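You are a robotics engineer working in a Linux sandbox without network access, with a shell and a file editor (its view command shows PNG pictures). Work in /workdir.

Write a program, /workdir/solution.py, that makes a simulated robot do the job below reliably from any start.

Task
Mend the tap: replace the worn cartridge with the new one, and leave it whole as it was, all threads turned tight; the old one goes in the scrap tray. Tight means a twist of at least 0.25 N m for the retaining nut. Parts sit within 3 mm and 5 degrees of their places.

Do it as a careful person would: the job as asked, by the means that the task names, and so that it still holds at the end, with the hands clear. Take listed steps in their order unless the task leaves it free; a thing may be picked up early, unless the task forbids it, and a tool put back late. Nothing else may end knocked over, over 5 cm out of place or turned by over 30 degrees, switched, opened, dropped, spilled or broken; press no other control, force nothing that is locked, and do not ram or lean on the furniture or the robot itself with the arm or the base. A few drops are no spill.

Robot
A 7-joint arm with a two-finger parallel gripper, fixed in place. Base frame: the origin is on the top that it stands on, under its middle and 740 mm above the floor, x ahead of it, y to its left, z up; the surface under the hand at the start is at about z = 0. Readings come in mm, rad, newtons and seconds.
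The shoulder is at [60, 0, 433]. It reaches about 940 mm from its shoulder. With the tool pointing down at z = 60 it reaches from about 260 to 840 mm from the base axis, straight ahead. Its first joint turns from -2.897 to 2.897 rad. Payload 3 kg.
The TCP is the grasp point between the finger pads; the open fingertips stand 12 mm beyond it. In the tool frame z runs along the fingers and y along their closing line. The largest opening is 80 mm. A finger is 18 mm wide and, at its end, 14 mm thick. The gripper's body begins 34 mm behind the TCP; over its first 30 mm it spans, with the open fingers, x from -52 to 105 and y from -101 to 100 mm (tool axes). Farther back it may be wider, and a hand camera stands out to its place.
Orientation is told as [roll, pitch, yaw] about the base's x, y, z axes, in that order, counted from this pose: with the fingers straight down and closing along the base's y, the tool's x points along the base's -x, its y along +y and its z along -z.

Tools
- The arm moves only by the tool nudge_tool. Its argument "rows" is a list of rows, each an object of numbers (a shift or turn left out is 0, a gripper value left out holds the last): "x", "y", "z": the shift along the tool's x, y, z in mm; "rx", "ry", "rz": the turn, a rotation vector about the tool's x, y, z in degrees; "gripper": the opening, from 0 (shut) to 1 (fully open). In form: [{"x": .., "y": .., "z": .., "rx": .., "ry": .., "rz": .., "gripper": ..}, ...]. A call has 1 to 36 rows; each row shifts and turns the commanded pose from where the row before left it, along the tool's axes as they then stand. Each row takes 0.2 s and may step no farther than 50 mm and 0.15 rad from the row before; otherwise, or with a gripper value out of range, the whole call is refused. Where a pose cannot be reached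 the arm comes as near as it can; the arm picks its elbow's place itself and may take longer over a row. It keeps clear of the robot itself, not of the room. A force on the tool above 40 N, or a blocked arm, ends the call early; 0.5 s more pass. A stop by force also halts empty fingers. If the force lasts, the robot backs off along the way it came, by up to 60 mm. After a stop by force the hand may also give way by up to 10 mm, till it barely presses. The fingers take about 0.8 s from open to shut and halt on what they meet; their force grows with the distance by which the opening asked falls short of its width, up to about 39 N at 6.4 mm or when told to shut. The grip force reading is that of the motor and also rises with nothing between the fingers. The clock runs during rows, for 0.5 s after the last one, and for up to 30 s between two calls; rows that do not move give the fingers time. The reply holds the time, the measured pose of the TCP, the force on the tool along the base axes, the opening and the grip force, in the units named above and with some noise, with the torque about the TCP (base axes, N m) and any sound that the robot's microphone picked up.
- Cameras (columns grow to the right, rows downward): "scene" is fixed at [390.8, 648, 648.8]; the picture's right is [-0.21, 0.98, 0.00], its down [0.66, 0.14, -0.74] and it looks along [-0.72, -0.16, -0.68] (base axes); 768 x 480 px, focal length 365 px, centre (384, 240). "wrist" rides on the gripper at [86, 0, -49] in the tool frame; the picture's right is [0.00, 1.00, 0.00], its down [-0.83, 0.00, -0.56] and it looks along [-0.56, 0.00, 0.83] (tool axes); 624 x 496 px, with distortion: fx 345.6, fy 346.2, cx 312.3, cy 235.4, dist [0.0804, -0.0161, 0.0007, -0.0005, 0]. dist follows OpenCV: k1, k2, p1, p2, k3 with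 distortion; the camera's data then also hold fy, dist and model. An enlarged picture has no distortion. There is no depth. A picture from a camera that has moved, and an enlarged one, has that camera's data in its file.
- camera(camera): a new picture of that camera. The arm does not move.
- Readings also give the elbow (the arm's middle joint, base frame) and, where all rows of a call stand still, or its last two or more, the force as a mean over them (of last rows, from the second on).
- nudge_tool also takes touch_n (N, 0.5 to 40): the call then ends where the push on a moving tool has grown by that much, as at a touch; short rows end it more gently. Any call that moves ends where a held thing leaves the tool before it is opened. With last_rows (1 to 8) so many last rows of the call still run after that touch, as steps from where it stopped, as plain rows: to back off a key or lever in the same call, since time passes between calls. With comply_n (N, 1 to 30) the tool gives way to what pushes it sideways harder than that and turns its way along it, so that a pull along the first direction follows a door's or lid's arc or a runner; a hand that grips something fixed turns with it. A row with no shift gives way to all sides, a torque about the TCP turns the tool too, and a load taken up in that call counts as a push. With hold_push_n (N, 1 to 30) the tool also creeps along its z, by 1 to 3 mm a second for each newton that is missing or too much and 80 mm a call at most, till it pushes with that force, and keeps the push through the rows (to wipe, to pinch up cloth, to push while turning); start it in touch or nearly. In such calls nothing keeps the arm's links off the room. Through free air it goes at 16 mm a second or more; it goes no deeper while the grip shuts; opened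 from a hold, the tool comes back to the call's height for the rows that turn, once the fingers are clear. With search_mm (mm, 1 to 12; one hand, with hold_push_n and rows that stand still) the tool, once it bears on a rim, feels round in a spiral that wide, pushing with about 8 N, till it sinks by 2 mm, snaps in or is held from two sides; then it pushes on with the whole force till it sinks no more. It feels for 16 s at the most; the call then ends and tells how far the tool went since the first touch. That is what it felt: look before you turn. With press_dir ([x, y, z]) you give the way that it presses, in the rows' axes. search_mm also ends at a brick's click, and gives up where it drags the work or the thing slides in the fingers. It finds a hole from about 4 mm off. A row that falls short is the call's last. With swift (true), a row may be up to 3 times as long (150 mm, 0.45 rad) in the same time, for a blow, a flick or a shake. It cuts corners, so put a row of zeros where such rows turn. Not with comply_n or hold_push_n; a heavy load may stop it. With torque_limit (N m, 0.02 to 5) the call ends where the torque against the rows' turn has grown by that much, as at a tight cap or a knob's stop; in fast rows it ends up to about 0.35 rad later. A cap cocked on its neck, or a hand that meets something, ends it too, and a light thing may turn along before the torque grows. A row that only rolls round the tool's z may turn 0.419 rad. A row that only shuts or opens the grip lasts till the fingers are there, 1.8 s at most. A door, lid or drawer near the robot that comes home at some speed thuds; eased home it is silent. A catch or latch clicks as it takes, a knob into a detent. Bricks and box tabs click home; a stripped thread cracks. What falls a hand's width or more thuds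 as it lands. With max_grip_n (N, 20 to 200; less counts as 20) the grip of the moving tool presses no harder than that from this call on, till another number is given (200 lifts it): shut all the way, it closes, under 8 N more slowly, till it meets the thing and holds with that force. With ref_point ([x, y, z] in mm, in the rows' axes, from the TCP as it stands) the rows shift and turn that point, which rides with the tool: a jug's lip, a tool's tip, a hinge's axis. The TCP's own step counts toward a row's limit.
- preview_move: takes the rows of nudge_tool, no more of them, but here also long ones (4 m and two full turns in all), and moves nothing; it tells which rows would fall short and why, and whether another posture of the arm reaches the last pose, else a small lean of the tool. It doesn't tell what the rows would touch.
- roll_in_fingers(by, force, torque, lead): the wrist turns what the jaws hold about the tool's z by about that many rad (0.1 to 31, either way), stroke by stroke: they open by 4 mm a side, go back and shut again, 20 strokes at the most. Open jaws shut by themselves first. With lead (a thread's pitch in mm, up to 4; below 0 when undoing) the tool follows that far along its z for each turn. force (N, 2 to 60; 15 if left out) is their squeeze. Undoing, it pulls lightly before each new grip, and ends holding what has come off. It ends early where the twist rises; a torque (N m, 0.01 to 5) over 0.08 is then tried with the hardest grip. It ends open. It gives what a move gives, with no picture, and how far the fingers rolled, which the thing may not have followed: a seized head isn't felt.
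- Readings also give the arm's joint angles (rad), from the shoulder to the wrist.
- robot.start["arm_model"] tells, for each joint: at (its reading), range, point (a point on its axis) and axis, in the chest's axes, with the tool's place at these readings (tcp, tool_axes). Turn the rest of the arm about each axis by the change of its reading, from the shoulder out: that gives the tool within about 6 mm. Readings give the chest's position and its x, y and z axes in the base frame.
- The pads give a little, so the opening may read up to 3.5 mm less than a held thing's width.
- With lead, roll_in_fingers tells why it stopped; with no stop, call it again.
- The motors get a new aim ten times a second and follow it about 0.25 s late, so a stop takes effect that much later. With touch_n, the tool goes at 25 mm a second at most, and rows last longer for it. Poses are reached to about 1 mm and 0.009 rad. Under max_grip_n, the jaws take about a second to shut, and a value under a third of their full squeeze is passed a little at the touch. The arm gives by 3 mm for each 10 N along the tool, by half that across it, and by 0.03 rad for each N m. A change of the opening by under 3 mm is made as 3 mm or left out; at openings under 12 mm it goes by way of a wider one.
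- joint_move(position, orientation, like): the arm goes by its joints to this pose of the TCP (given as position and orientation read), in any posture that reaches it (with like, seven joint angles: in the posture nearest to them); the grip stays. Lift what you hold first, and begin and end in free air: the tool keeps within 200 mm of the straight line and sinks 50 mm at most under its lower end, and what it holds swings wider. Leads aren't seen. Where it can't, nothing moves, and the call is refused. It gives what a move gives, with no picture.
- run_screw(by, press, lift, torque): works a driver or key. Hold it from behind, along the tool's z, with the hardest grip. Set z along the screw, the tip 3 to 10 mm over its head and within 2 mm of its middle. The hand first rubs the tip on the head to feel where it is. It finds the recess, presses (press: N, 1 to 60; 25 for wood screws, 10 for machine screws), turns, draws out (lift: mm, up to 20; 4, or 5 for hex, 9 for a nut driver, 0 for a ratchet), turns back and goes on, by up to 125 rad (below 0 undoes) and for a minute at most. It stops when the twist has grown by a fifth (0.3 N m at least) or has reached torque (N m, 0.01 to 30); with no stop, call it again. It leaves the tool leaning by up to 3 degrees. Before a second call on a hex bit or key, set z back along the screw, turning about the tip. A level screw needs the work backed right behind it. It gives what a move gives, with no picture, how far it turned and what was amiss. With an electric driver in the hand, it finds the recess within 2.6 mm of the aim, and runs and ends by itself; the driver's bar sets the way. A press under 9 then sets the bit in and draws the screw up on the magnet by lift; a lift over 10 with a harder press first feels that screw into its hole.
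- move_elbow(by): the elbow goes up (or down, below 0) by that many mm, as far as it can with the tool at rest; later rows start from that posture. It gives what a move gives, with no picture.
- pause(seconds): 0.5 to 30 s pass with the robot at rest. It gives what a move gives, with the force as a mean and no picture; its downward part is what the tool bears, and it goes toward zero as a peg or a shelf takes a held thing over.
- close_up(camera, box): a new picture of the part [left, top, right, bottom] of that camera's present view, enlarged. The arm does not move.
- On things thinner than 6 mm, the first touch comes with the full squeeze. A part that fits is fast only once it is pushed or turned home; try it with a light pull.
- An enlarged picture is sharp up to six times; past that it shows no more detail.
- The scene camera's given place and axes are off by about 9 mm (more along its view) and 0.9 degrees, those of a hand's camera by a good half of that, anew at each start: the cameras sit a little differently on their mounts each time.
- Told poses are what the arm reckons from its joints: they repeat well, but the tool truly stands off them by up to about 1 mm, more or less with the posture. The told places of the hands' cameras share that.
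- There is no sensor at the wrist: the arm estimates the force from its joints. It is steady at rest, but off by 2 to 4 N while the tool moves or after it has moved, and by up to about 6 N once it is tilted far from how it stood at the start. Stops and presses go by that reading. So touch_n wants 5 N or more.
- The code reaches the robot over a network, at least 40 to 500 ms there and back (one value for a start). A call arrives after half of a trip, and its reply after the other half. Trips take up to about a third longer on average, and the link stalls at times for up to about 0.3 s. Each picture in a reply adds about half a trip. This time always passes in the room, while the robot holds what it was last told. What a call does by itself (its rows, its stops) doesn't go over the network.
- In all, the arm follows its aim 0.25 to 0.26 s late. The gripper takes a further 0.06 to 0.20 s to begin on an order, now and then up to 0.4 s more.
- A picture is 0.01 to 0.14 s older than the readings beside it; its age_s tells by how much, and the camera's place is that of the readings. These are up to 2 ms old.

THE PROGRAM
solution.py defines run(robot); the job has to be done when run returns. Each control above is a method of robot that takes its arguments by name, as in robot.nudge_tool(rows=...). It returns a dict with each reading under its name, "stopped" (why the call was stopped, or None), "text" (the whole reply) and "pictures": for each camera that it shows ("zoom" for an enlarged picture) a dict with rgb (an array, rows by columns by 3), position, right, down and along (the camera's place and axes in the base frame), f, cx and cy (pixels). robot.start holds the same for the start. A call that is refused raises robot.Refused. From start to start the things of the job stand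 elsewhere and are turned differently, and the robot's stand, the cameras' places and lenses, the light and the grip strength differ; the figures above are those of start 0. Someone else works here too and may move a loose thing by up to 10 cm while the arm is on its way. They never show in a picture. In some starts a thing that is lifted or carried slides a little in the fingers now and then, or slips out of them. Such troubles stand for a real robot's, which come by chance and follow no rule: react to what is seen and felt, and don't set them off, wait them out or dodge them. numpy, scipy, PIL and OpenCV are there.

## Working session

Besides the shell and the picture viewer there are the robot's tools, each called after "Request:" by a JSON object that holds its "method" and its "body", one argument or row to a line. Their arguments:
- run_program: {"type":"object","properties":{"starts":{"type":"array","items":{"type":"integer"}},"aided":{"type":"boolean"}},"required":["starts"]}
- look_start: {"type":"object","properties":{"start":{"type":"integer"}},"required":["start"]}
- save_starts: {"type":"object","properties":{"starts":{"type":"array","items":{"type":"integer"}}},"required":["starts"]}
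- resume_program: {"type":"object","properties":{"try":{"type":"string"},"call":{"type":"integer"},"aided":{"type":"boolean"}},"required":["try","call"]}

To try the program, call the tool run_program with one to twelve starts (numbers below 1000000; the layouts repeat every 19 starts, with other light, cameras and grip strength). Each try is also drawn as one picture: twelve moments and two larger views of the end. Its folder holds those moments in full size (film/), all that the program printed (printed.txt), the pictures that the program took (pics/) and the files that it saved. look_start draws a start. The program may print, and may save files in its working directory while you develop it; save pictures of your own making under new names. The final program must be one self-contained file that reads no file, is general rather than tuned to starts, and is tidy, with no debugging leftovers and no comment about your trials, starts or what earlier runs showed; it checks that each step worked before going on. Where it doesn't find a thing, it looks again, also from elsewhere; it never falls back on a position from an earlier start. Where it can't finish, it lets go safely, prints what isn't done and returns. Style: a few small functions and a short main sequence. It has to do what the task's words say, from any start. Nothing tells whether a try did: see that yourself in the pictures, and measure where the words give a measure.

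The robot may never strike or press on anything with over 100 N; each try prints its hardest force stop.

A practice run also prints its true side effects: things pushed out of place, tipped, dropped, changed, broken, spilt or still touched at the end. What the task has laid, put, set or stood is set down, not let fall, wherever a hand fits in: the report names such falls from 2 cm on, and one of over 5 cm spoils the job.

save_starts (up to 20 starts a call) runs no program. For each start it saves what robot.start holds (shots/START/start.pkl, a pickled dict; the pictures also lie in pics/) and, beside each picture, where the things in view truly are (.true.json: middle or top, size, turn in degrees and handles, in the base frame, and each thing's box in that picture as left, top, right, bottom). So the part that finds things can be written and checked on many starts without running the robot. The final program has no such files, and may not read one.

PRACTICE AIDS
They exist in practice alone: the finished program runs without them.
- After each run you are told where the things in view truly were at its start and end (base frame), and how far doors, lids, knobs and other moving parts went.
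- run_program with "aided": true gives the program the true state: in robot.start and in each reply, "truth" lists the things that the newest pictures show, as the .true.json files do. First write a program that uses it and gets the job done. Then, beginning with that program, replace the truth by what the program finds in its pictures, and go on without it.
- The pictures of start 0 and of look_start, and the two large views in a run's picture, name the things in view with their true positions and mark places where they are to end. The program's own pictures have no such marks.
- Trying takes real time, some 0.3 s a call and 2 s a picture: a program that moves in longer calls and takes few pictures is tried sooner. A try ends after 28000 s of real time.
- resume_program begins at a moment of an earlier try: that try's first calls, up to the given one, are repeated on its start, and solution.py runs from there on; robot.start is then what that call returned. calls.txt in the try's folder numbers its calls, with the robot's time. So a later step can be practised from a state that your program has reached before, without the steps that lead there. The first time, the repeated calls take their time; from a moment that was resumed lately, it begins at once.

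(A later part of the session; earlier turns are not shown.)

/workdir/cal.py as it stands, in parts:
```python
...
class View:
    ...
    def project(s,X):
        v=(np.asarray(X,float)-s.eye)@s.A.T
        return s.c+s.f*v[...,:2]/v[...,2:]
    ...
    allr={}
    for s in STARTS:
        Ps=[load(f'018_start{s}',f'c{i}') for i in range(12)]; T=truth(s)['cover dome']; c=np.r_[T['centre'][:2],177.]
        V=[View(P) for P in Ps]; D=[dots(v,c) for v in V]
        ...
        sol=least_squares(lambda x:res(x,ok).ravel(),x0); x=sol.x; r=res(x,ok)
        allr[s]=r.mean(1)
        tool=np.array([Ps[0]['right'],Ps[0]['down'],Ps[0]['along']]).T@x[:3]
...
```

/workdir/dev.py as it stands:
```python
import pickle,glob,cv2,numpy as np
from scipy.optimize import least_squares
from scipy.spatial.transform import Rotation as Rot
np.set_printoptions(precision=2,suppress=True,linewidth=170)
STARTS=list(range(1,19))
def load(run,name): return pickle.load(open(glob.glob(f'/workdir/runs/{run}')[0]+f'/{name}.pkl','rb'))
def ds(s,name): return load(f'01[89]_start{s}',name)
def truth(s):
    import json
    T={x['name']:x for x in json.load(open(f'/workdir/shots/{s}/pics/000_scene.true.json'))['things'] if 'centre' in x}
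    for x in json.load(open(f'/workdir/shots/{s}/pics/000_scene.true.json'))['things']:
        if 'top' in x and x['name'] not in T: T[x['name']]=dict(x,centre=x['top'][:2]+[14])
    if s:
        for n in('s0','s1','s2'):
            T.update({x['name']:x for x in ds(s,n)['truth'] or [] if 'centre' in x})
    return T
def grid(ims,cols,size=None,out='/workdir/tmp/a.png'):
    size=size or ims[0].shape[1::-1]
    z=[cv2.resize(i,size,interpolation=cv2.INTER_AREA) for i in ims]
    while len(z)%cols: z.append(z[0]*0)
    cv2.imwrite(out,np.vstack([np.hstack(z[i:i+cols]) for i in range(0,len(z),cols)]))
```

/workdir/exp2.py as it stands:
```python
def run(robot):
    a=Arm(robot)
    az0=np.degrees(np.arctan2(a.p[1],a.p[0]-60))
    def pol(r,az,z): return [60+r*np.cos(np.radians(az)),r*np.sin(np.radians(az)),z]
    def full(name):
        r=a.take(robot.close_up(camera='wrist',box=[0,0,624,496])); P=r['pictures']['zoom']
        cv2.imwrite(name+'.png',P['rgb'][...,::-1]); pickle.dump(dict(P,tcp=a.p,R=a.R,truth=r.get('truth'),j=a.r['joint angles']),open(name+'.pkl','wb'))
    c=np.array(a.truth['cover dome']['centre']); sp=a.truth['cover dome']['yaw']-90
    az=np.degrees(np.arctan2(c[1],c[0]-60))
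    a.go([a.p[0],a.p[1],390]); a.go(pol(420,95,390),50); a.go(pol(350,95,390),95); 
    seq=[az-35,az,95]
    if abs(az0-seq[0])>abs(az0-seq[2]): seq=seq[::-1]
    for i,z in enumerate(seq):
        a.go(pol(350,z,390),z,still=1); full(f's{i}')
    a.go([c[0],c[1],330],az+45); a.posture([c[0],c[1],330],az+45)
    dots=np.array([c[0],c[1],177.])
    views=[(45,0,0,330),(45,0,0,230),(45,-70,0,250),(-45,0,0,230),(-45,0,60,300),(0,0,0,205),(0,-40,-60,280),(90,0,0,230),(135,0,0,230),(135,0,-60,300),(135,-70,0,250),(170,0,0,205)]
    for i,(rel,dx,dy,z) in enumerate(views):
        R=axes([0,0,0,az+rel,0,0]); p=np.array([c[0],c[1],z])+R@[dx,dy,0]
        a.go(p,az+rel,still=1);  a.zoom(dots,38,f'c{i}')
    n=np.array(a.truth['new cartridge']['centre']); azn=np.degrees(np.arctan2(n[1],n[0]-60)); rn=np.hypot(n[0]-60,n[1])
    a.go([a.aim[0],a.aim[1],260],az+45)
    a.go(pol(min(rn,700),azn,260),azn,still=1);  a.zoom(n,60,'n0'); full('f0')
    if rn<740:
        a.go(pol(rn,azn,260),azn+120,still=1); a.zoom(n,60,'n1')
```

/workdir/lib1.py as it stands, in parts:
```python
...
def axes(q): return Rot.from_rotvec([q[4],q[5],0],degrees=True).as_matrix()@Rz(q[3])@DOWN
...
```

```bash
cd /workdir; sed -i "s/f'01\[89\]_start{s}'/f'01[89]_start{s}' if s else '020_start0'/; s/STARTS=list(range(1,19))/STARTS=list(range(19))/" dev.py
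sed -i "s/load(f'018_start{s}',f'c{i}')/ds(s,f'c{i}')/; s/for s in STARTS:/for s in [0,4,8,11,12,14,16]:/; s/allr\[s\]=r.mean(1)/np.save(f'tmp\/m{s}.npy',x)/" cal.py; python3 cal.py
cat > t1.py <<'E'
from cal import *
x=np.load('tmp/m0.npy'); m=x[:6]
def tensor(rgb,sig):
    L=cv2.GaussianBlur(np.log(rgb.astype(np.float32)+20),(0,0),sig)
    gx,gy=cv2.Sobel(L,-1,1,0)/8,cv2.Sobel(L,-1,0,1)/8
    return np.dstack([(gx*gx).sum(2),(gx*gy).sum(2),(gy*gy).sum(2)])
def heat(v,c,rs,zs,span=np.pi,eps=.01):
    J=tensor(v.rgb,1.); a0=np.arctan2(*(v.eye[:2]-c)[::-1]); th=a0+np.linspace(-span,span,120)
    H=np.zeros((len(zs),len(rs)))
    for i,z in enumerate(zs):
        f=lambda t:v.project(np.stack(np.broadcast_arrays(c[0]+rs[:,None]*np.cos(t),c[1]+rs[:,None]*np.sin(t),z),-1))
        u=f(th).astype(np.float32); t=f(th+.01)-u; t/=np.linalg.norm(t,axis=-1,keepdims=True)
        j=cv2.remap(J,u[...,0],u[...,1],cv2.INTER_LINEAR)
        gt=j[...,0]*t[...,0]**2+2*j[...,1]*t[...,0]*t[...,1]+j[...,2]*t[...,1]**2; gn=j[...,0]+j[...,2]-gt
        H[i]=np.log((gn+eps**2)/(gt+eps**2)).mean(1)
    return H
if __name__=='__main__':
  for name,P,zr in [('lever',ds(0,'c1'),(140,185)),('dome',load('004*','v2'),(100,170)),('ring',load('004*','v5'),(100,170)),('nut',load('005*','v2'),(100,170)),('worn',load('008*','v2'),(100,170)),('neck',load('009*','v2'),(90,130))]:
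    v=View(P,m); rs=np.arange(8,31,.1); zs=np.arange(*zr,.2)
    for span in (np.pi,1.2):
        H=heat(v,x[6:8],rs,zs,span); pk=np.argwhere((H==ndi.maximum_filter(H,(9,5)))&(H>.8)); pk=sorted(pk,key=lambda p:-H[tuple(p)])[:9]
        print(name,span>2,' '.join('(%.1f,%.1f|%.1f)'%(rs[p[1]],zs[p[0]],H[tuple(p)]) for p in pk))
E
python3 t1.py
```

```text
0 12 minq 45 m [ 2.48 -0.51  5.24 -0.5   0.14 -0.28] dz -4.6 c-t [-0.24 -1.36] yaw 179.9 sep 7.97 rms 0.091 max 0.22 rad 2.28
4 12 minq 37 m [-0.32  1.03  2.76 -0.53 -0.29  0.31] dz -1.7 c-t [-0.9  -0.93] yaw 179.7 sep 8.00 rms 0.143 max 0.35 rad 2.24
8 12 minq 33 m [-2.82  2.26  3.39  0.15 -0.06 -0.02] dz -1.5 c-t [ 0.9  -0.49] yaw -179.9 sep 8.03 rms 0.088 max 0.19 rad 2.23
11 12 minq 41 m [ 0.96  2.69 -4.74 -0.72 -0.03 -0.28] dz 5.4 c-t [-1.12 -0.45] yaw -180.0 sep 7.99 rms 0.142 max 0.39 rad 2.13
12 12 minq 34 m [ 0.13  6.55  9.18  0.18 -0.12  0.3 ] dz -3.9 c-t [0.16 1.64] yaw -180.0 sep 7.99 rms 0.116 max 0.30 rad 2.27
14 12 minq 37 m [-0.21  2.13 -2.16 -0.26  0.06  0.06] dz 3.0 c-t [0.58 0.13] yaw 179.8 sep 8.02 rms 0.116 max 0.30 rad 2.15
16 12 minq 37 m [-3.24 -4.32  7.38  0.4  -0.13 -0.5 ] dz -8.5 c-t [-0.73  0.97] yaw 179.9 sep 8.00 rms 0.144 max 0.33 rad 2.36
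[[-0.4525, 0.8918, 0.0023], [0.7393, 0.3737, 0.5602], [0.4987, 0.2551, -0.8284]] [333.1, -152.5, 377.7]
lever True (22.3,170.4|3.1) (20.9,172.0|2.5) (25.8,145.2|1.6) (19.7,173.4|1.4) (22.9,171.6|1.4) (15.0,177.8|1.3) (18.7,174.4|1.3) (17.7,175.0|1.2) (18.0,175.2|1.2)
lever False (21.3,168.6|3.3) (22.3,170.4|3.3) (25.8,145.4|3.1) (22.5,153.8|2.4) (19.4,165.2|2.4) (21.9,152.4|2.3) (22.7,173.6|2.2) (13.0,154.4|2.1) (12.6,153.8|2.1)
dome True (13.1,146.0|5.3) (17.8,149.6|5.1) (15.8,146.0|4.7) (12.5,146.8|4.5) (12.1,146.0|4.4) (20.5,149.4|4.1) (17.2,148.2|3.9) (25.8,145.0|3.8) (11.7,148.2|3.6)
dome False (13.0,145.8|5.7) (17.7,149.2|5.6) (12.1,146.0|5.4) (15.8,146.0|4.8) (20.5,149.4|4.4) (11.0,146.8|4.3) (27.9,105.6|4.0) (28.3,104.6|3.9) (25.9,145.2|3.9)
ring True (13.1,145.8|5.1) (12.0,145.8|4.8) (24.3,136.8|4.5) (12.5,146.6|4.2) (15.9,145.8|4.1) (16.5,145.2|3.7) (27.5,104.2|2.6) (28.0,104.0|2.5) (13.6,148.2|2.4)
ring False (13.0,145.8|6.1) (12.1,146.0|6.0) (28.1,106.0|5.4) (27.7,104.8|5.3) (24.8,109.2|5.1) (24.4,137.0|5.1) (28.0,103.8|5.1) (15.9,146.0|4.8) (24.0,100.8|3.8)
nut True (24.3,137.0|4.5) (12.0,146.0|3.7) (13.0,137.2|3.1) (28.0,104.4|2.7) (27.6,104.8|2.7) (24.6,109.0|2.3) (25.2,111.0|2.2) (12.1,137.4|2.1) (11.1,147.2|1.8)
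nut False (27.5,104.6|5.5) (28.0,106.2|5.4) (12.5,136.4|5.3) (24.3,137.0|5.1) (24.8,109.8|5.1) (11.9,145.8|4.1) (12.2,137.6|3.9) (23.5,100.0|3.8) (23.9,101.0|3.8)
worn True (27.4,105.8|3.4) (27.7,105.2|3.4) (11.9,146.4|3.1) (19.9,118.6|2.9) (18.3,118.6|2.8) (20.5,118.2|2.4) (18.3,120.8|2.3) (18.8,116.2|2.2) (16.9,133.8|2.1)
worn False (27.5,104.4|5.2) (27.8,106.8|5.2) (27.3,105.6|5.2) (19.9,118.8|5.0) (18.4,119.0|4.5) (17.8,114.2|3.8) (17.2,118.6|3.6) (11.9,146.4|3.0) (20.1,124.4|2.8)
neck True (20.6,117.2|4.4) (20.0,118.0|4.2) (18.0,117.2|3.7) (18.3,118.2|3.4) (18.8,119.2|3.2) (18.7,116.2|3.0) (27.8,104.4|2.8) (20.4,114.6|2.5) (20.7,114.4|2.4)
neck False (27.9,104.8|4.2) (20.6,104.6|3.4) (20.4,119.0|3.3) (18.2,117.6|3.3) (20.2,103.8|3.3) (19.6,102.8|3.2) (20.8,117.6|3.2) (19.2,102.0|3.1) (21.7,93.4|2.7)
```

```bash
cd /workdir; cat > t2.py <<'E'
from t1 import *
m=m.copy()
def circ(im,v,c,r,z,col,k):
    th=np.linspace(0,2*np.pi,90); u=v.project(np.c_[c[0]+r*np.cos(th),c[1]+r*np.sin(th),z+0*th])
    for p in u: cv2.circle(im,tuple(np.round((p*k+(k-1)/2)).astype(int)),1,col,-1)
ims=[]
v=View(load('004*','v2'),m); k=1.5
im=cv2.resize(v.rgb[...,::-1],None,fx=k,fy=k)
for z in (125,130,135,140): circ(im,v,x[6:8],28,z+.9,(0,255,0) if z%10 else (0,0,255),k)
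ims.append(im)
for r,n in [('009*','v4'),('009*','v5'),('013*','n0')]:
    ims.append(cv2.resize(load(r,n)['rgb'][...,::-1],None,fx=k,fy=k))
grid(ims,2,(936,744))
E
python3 t2.py
```

```text
(no output)
```

View /workdir/tmp/a.png

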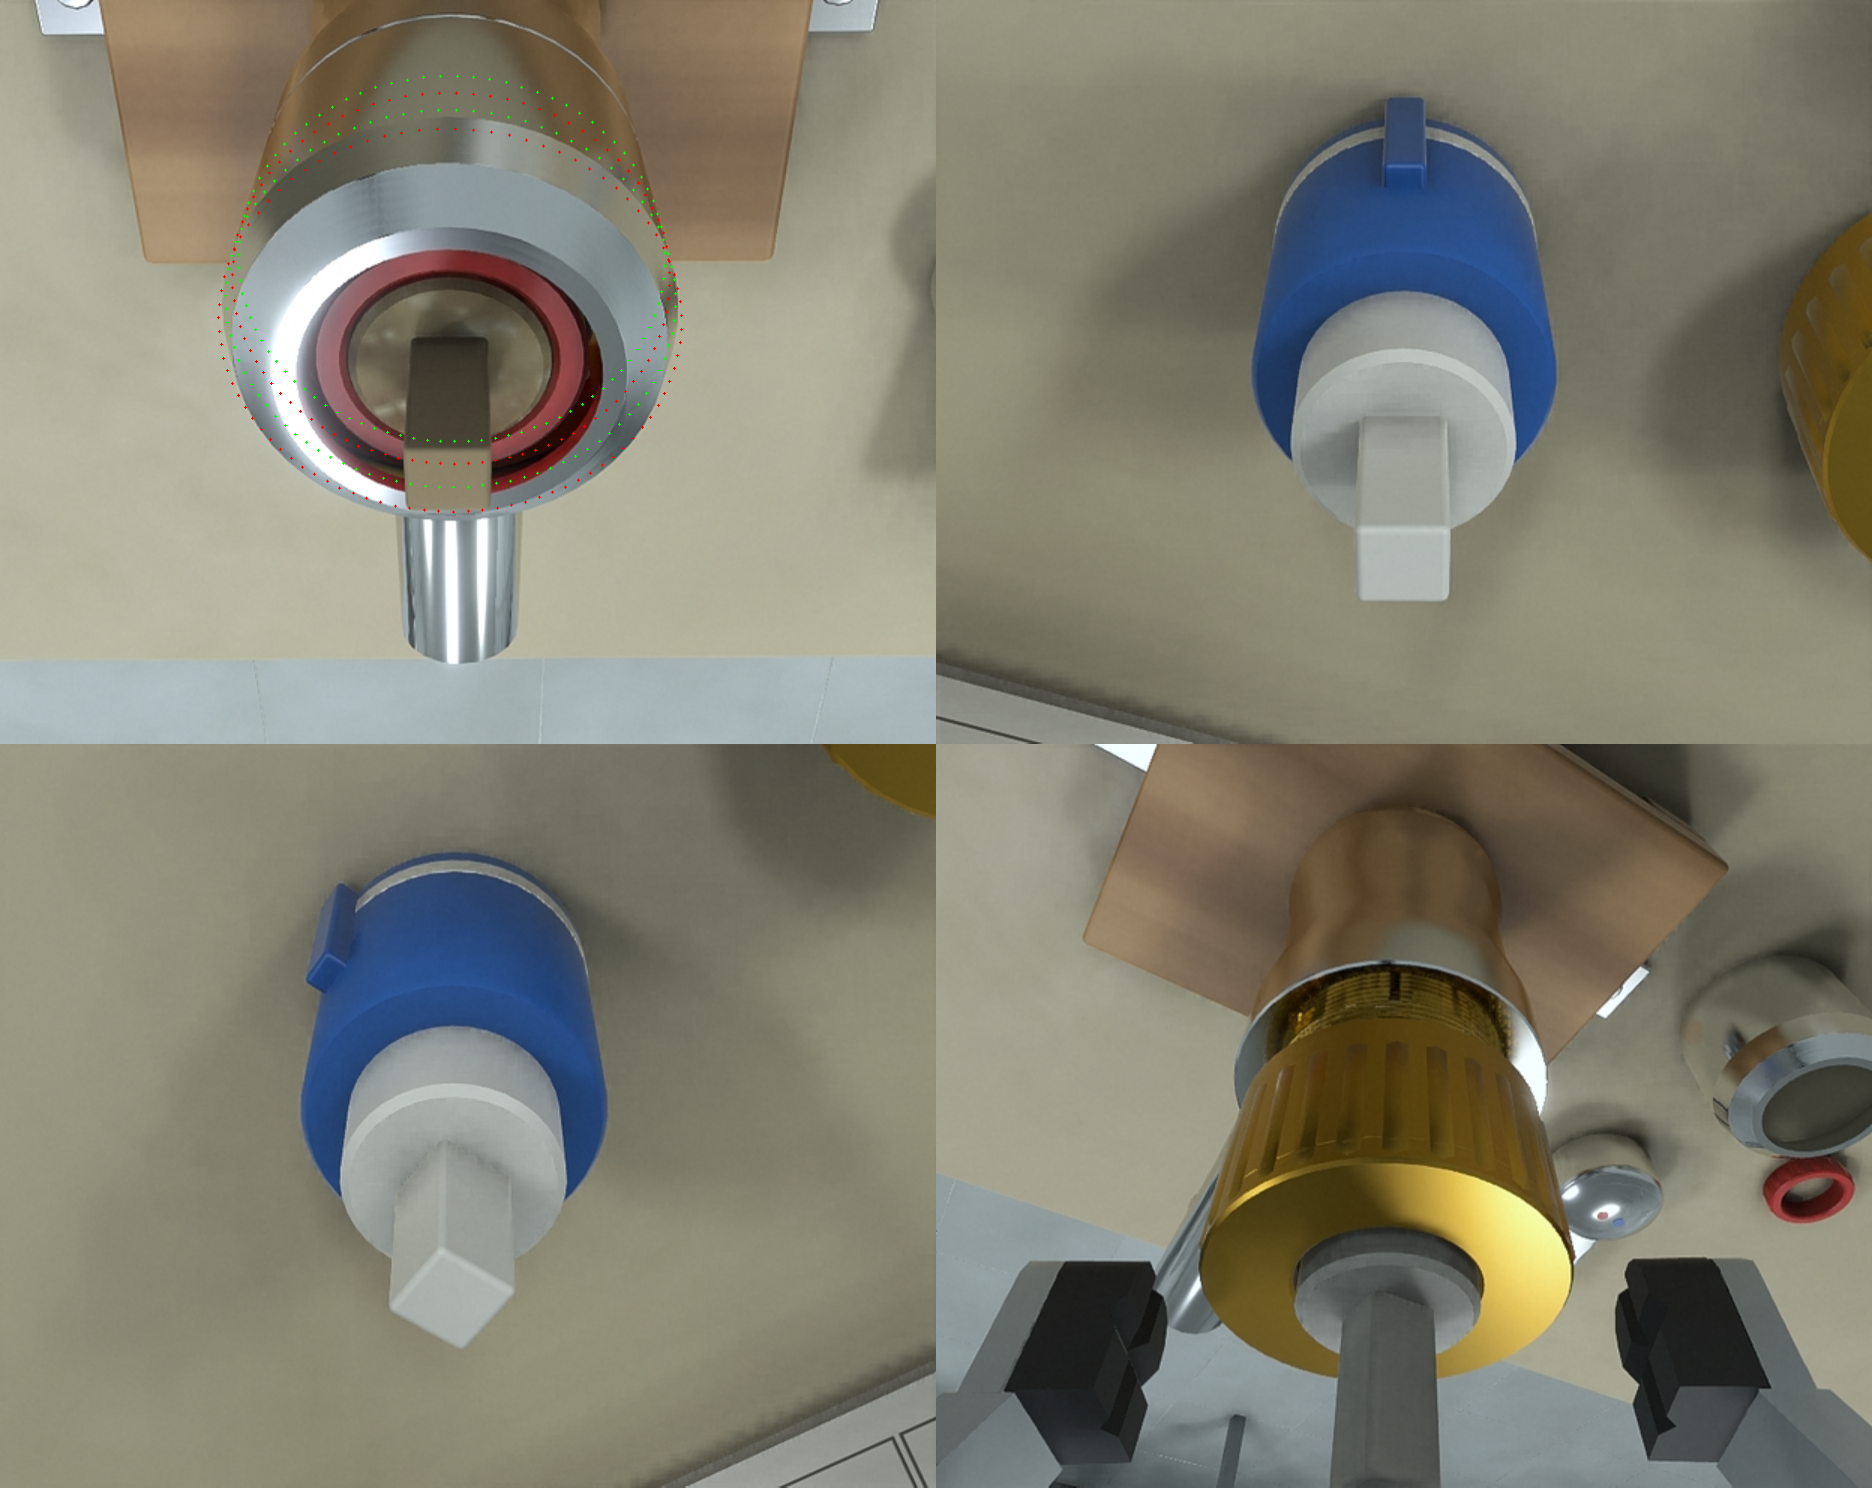

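```bash
cd /workdir
mkdir -p src; cat > src/a_head.py <<'E'
"""Mend the mixer tap: strip it, swap the cartridge and build it up again.

Lengths are in mm and angles in degrees. A pose is (x, y, z, yaw, lean_x, lean_y) in the
base frame. A part's frame lies in the middle of its foot, z up, x toward its rib or handle.
The hand's frame lies in the TCP, z up the fingers, x the way that its camera looks.
"""
from dataclasses import dataclass
from itertools import product

import cv2
import numpy as np
from scipy import ndimage
from scipy.optimize import least_squares
from scipy.spatial.transform import Rotation


@dataclass(eq=False)
class Part:
    name: str
    outline: tuple      # (radius, height) of its round body, from the foot up
    rims: tuple         # (radius, height) of the circles that show as edges
    grip: float         # height of the TCP over its foot when it is held
    entry: float        # height of its foot where it enters its close fit on the tap
    seat: float         # height of its foot when it is home
    boxes: tuple = ()   # corners of its square pieces
    dots: tuple = ()    # middles of its printed dots

    @property
    def radius(self):
        return self.outline[0][0]

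    @property
    def height(self):
        return max([self.outline[-1][1]] + [high[2] for _, high in self.boxes])


LEVER = Part("lever", ((22.3, 0), (22.3, 18.5), (13, 23.3), (0, 24.5)), ((22.3, .5), (22.3, 18.5)),
             grip=14, entry=163, seat=151, dots=((0, -4, 25.1), (0, 4, 25.1)))
DOME = Part("dome", ((28, 0), (28, 32.5), (25.85, 40.2), (20.5, 44.5)),
            ((28, 0), (28, 32.5), (25.85, 40.2), (20.5, 44.5), (17.75, 44.5)), grip=30, entry=136, seat=104)
RING = Part("limiter ring", ((16.3, 0), (16.3, 8.4), (15.85, 9)), ((16.3, 0), (15.85, 9), (13.05, 9)),
            grip=14, entry=145, seat=136)
NUT = Part("retaining nut", ((24.9, 0), (24.9, 27.3), (24.3, 28)), ((24.8, .4), (24.3, 28), (13, 28)),
           grip=27, entry=122, seat=108)
CARTRIDGE = dict(outline=((17.5, 0), (17.5, 41), (12, 41.01), (12, 53)),
                 rims=((17.5, 0), (17.5, 3), (17.5, 6), (17.4, 41), (12, 41), (12, 53)),
                 boxes=(((-4.5, -4.5, 53), (4.5, 4.5, 74)), ((17, -2.5, 0), (20.5, 2.5, 22))),
                 grip=43.5, entry=117, seat=92)
WORN, NEW = Part("worn cartridge", **CARTRIDGE), Part("new cartridge", **CARTRIDGE)


class Trouble(Exception):
    """A step did not work and cannot be put right."""


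# ---------------------------------------------------------------- geometry

def wrap(angle):
    return (angle + 180) % 360 - 180


def heading(angle):
    return np.stack([np.cos(np.radians(angle)), np.sin(np.radians(angle))], -1)


def bearing(vector):
    return np.degrees(np.arctan2(vector[..., 1], vector[..., 0]))


def upright(x, y, z, yaw):
    return np.array([x, y, z, yaw, 0, 0], float)


def frame(pose):
    """The 4 x 4 matrix of a pose, or of each pose in an array."""
    pose = np.asarray(pose, float)
    lean = Rotation.from_rotvec(pose[..., [4, 5, 5]] * [1, 1, 0], degrees=True)
    yaw = Rotation.from_rotvec(pose[..., [3, 3, 3]] * [0, 0, 1], degrees=True)
    matrix = np.zeros(pose.shape[:-1] + (4, 4))
    matrix[..., :3, :3], matrix[..., :3, 3], matrix[..., 3, 3] = (lean * yaw).as_matrix(), pose[..., :3], 1
    return matrix


def pose_of(matrix, near_yaw):
    """The pose of a 4 x 4 matrix, with its yaw counted within half a turn of near_yaw."""
    up = matrix[:3, 2]
    lean = np.array([-up[1], up[0], 0]) / np.sinc(np.arccos(np.clip(up[2], -1, 1)) / np.pi)
    yaw = bearing(Rotation.from_rotvec(-lean).apply(matrix[:3, 0]))
    return np.r_[matrix[:3, 3], near_yaw + wrap(yaw - near_yaw), np.degrees(lean[:2])]


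def carry(matrix, points):
    return points @ np.swapaxes(matrix[..., :3, :3], -1, -2) + matrix[..., None, :3, 3]


E
cat > src/b_vision.py <<'E'
# ---------------------------------------------------------------- pictures

class View:
    """A picture of the hand's camera, with the error of its mount (shift, turn) taken out."""

    def __init__(self, picture, mount):
        self.picture, self.rgb, self.f = picture, picture["rgb"].astype(np.float32), picture["f"]
        self.centre = np.array([picture["cx"], picture["cy"]])
        self.remount(mount)

    def remount(self, mount):
        told = np.array([self.picture[axis] for axis in ("right", "down", "along")], float)
        self.eye = np.array(self.picture["position"]) + mount[:3] @ told
        self.axes = Rotation.from_rotvec(mount[3:], degrees=True).as_matrix() @ told
        return self

    def project(self, points):
        seen = (points - self.eye) @ self.axes.T
        return self.centre + self.f * seen[..., :2] / np.maximum(seen[..., 2:], 1)

    def scale(self, point):
        """Pixels to the mm at a point."""
        return self.f / ((point - self.eye) @ self.axes[2])

    def sample(self, image, points, outside=0):
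        pixels = self.project(points).astype(np.float32)
        return cv2.remap(image, pixels, None, cv2.INTER_LINEAR, borderValue=(outside,) * 4)

    def edges(self, blur):
        """The products xx, xy and yy of the picture's slopes, summed over its colours."""
        smooth = cv2.GaussianBlur(np.log(self.rgb + 20), (0, 0), blur)
        x, y = (cv2.Sobel(smooth, -1, *order) * (blur / 8) for order in ((1, 0), (0, 1)))
        return np.dstack([(a * b).sum(2) for a, b in ((x, x), (x, y), (y, y))])

    def tints(self):
        """Red over green and green over blue, as logarithms: shade hardly changes them."""
        return -np.diff(np.log(cv2.GaussianBlur(self.rgb, (0, 0), 1) + 4), axis=2)


def level_grid(centre, half, step):
    span = np.arange(-half, half + step / 2, step)
    return np.stack(np.broadcast_arrays(centre[0] + span[:, None], centre[1] + span, centre[2]), -1)


def disc(outer, inner=-1):
    """A filter that takes the mean between two radii, given in cells."""
    distance = np.hypot(*np.mgrid[-int(outer):int(outer) + 1, -int(outer):int(outer) + 1])
    inside = (distance <= outer) & (distance > inner)
    return (inside / inside.sum()).astype(np.float32)


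def peaks(score, apart, least):
    """Cells of the local maxima above least, the best first."""
    cells = np.argwhere((score == ndimage.maximum_filter(score, apart)) & (score > least))
    return cells[np.argsort(-score[tuple(cells.T)])]


def dot_middle(colour, cell, step):
    """The middle of a dot to a fraction of a cell, from a circle fitted to its edge."""
    rays, radii = heading(np.arange(0, 360, 10)), np.arange(1.2, 3.3, .05)
    for _ in range(3):
        along = ndimage.map_coordinates(colour, (cell + rays[:, None] * radii[:, None] / step).T, order=1)
        fall = np.clip(-np.diff(along, axis=0), 0, None) ** 3 + 1e-9
        edge = (radii[1:] + radii[:-1]) / 2 @ fall / fall.sum(0)
        circle = least_squares(lambda c: rays @ c[:2] + c[2] - edge, [0, 0, 2.2], loss="soft_l1", f_scale=.05)
        cell = cell + circle.x[:2] / step
    return cell


def find_dots(view, centre, half):
    """The lever's red and blue dot on the level of centre, or None."""
    step = .2 if half < 40 else .4
    grid = level_grid(centre, half, step)
    red, green, blue = cv2.split(cv2.GaussianBlur(view.sample(view.rgb, grid), (0, 0), 1))
    colours, found = (red - (green + blue) / 2, blue - (red + green) / 2), []
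    for colour in colours:
        around = cv2.dilate(colour, np.uint8(disc(3.9 / step, 3.4 / step) > 0))
        score = cv2.filter2D(colour, -1, disc(1.8 / step)) - around
        found.append([(score[tuple(cell)], cell) for cell in peaks(score, int(3 / step), 10)[:20]])
    pairs = [(min(a, b), p, q) for (a, p), (b, q) in product(*found) if abs(np.hypot(*(p - q)) * step - 8) < 1.5]
    if not pairs:
        return None
    cells = max(pairs, key=lambda pair: pair[0])[1:]
    return np.array([grid[0, 0] + np.r_[dot_middle(colour, cell, step) * step, 0]
                     for colour, cell in zip(colours, cells)])


# ---------------------------------------------------------------- fitting a part's edges to a picture

def hidden(part, points, eye):
    """Which points of a part its own body hides from the eye (all in the part's frame)."""
    rays = eye - points
    steps = np.r_[np.arange(1, 10), np.arange(10, 70, 3)][:, None, None]
    on_ray = points + steps * rays / np.linalg.norm(rays, axis=1, keepdims=True)
    radii, heights = np.array(part.outline).T
    solid = np.hypot(on_ray[..., 0], on_ray[..., 1]) < np.interp(on_ray[..., 2], heights, radii, 0, 0) - .15
    for low, high in np.array(part.boxes):
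        solid |= ((on_ray > low + .15) & (on_ray < high - .15)).all(-1)
    return solid.any(0)


def strokes(part, eye):
    """Short lines (from, to) along the edges of a part that the eye can see, in the part's frame."""
    def circle(middle, radius):
        return middle + radius * np.pad(heading(np.linspace(0, 360, int(3 * radius) + 20)), ((0, 0), (0, 1)))

    lines = [circle([0, 0, z], radius) for radius, z in part.rims] + [circle(dot, 2.2) for dot in part.dots]
    for ((radius, low), (upper, high)), side in product(zip(part.outline, part.outline[1:]), (-1, 1)):
        if radius == upper and radius < np.hypot(*eye[:2]):
            x, y = radius * heading(bearing(eye) + side * np.degrees(np.arccos(radius / np.hypot(*eye[:2]))))
            lines.append(np.linspace([x, y, low], [x, y, high], int(high - low) // 2 + 1))
    for box in part.boxes:
        corners = np.array(list(product(*zip(*box))))
        lines += [np.linspace(a, b, 8)[1:-1] for a, b in product(corners, corners)
                  if (a != b).sum() == 1 and (a <= b).all()]
    pairs = np.concatenate([np.stack([line[:-1], line[1:]]) for line in lines], 1)
    return pairs[:, ~hidden(part, pairs.mean(0), eye)]


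def agreement(view, edges, part, base, offsets):
    """How well each of a part's strokes lies on an edge, for each offset from the frame base."""
    middle = base @ frame(offsets.mean(0))
    lines = strokes(part, carry(np.linalg.inv(middle), view.eye[None])[0])
    x, y = np.diff(view.project(carry(middle, lines)), axis=0)[0].T
    xx, xy, yy = cv2.split(view.sample(edges, carry(base @ frame(offsets), lines.mean(0))))
    along = np.maximum(xx * x * x + 2 * xy * x * y + yy * y * y, 0) / (x * x + y * y + 1e-9)
    return np.log((np.maximum(xx + yy - along, 0) + 1e-4) / (along + 1e-4))


def fit(view, part, pose, spread):
    """Refine a part's pose within spread (in its own axes); gives its frame and how well it fits."""
    base = frame(pose) @ frame([0, 0, part.grip, 0, 0, 0])
    lower, spread = frame([0, 0, -part.grip, 0, 0, 0]), np.array(spread, float)
    scale, chance = view.scale(base[:3, 3]), np.random.default_rng(0)
    offsets = chance.normal(0, spread / 2, (1500, 6))
    for blur in np.repeat([.9, .5, .3, .2], 4):
        edges = view.edges(max(1, blur * scale))
        poses = np.array([pose_of(m, 0) for m in frame(offsets) @ lower])
        scores = agreement(view, edges, part, base, poses).mean(1)
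        best = offsets[np.argsort(-scores)[:25]]
        offsets = chance.multivariate_normal(best.mean(0), 2 * np.cov(best.T), 300, check_valid="ignore")
    return base @ frame(best.mean(0)) @ lower, scores.max()


E
cat > tv.py <<'E'
from dev import *
import time
exec(open('src/a_head.py').read()); exec(open('src/b_vision.py').read())
def mount(s):
    m=np.load(f'/workdir/tmp/m{s}.npy')[:6].copy(); m[:3]+=.9*np.array([0,.564,.826]); return m
def draw(v,part,M,k=1):
    im=cv2.resize(v.rgb[...,::-1].astype(np.uint8),None,fx=k,fy=k)
    L=strokes(part,carry(np.linalg.inv(M),v.eye[None])[0])
    for p in v.project(carry(M,L.mean(0))): cv2.circle(im,tuple(np.round((p*k+(k-1)/2)*8).astype(int)),8,(0,255,0),-1,cv2.LINE_AA,3)
    return im
E
sed -i "s/for s in \[0,4,8,11,12,14,16\]:/for s in STARTS:/" cal.py; python3 cal.py >/dev/null
cat > t3.py <<'E'
from tv import *
ims=[]
for r,n,part,held in [('004*','v0',LEVER,1),('004*','v1',LEVER,0),('004*','v3',DOME,1),('004*','v4',DOME,0),('005*','v0',RING,1),('005*','v1',RING,0),('008*','v0',NUT,1),('008*','v1',NUT,0),('009*','v0',WORN,1),('009*','v4',NEW,0),('009*','v5',NEW,0),('009*','v6',NEW,1)]:
    P=load(r,n); v=View(P,mount(0)); T=[t for t in P['truth'] or [] if part.name in t['name'] and 'centre' in t]
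    yaw=bearing(-P['R'][:,0])
    if held: pose=upright(*(P['tcp']-[0,0,part.grip]),yaw); sp=[6,1,8,0,0,10]
    else:
        c=np.array(T[0]['centre'][:2])-(30*heading(T[0]['yaw']-90) if part is LEVER else 0); pose=upright(*c,0,yaw); sp=[5,5,0,0,0,0]
    if part in(LEVER,NEW,WORN): pose[3]=T[0]['yaw']-90 if T else yaw; sp[3]=8
    if held and part is NEW: sp[:2]=[5,5]; sp[4]=8
    t=time.time(); M,q=fit(v,part,pose,sp); print(part.name,held,'%.2f'%q,pose_of(M,pose[3])-pose,'%.1fs'%(time.time()-t))
    ims.append(draw(v,part,M))
grid(ims,4,(480,382))
E
python3 t3.py
```

```text
lever 1 2.96 [ 3.97 -0.86 -6.75 -9.86 -0.   13.13] 0.5s
lever 0 2.71 [ 1.33 -1.54 -0.   -0.04 -0.    0.  ] 0.5s
dome 1 1.93 [ 1.62 -0.38 -0.63  0.    0.    4.11] 0.5s
dome 0 3.60 [ 1.57 -1.19  0.    0.   -0.    0.  ] 0.5s
limiter ring 1 4.01 [ 2.85 -0.36 -0.49  0.    0.   -1.01] 0.5s
limiter ring 0 4.78 [ 1.27 -1.96  0.    0.   -0.    0.  ] 0.5s
retaining nut 1 4.63 [-1.48 -1.87  1.13  0.    0.04 -0.03] 0.5s
retaining nut 0 4.64 [ 1.1  -1.13  0.    0.   -0.    0.  ] 0.5s
worn cartridge 1 2.19 [-3.68 -0.62 -0.95 -0.14 -0.    0.05] 0.6s
new cartridge 0 3.55 [-0.93 -3.14 -0.   -0.93 -0.    0.  ] 0.6s
new cartridge 0 3.65 [-1.05 -2.01 -0.    0.6  -0.    0.  ] 0.6s
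new cartridge 1 2.58 [-2.78  1.79  0.46 -1.13  5.2   3.21] 0.6s
```

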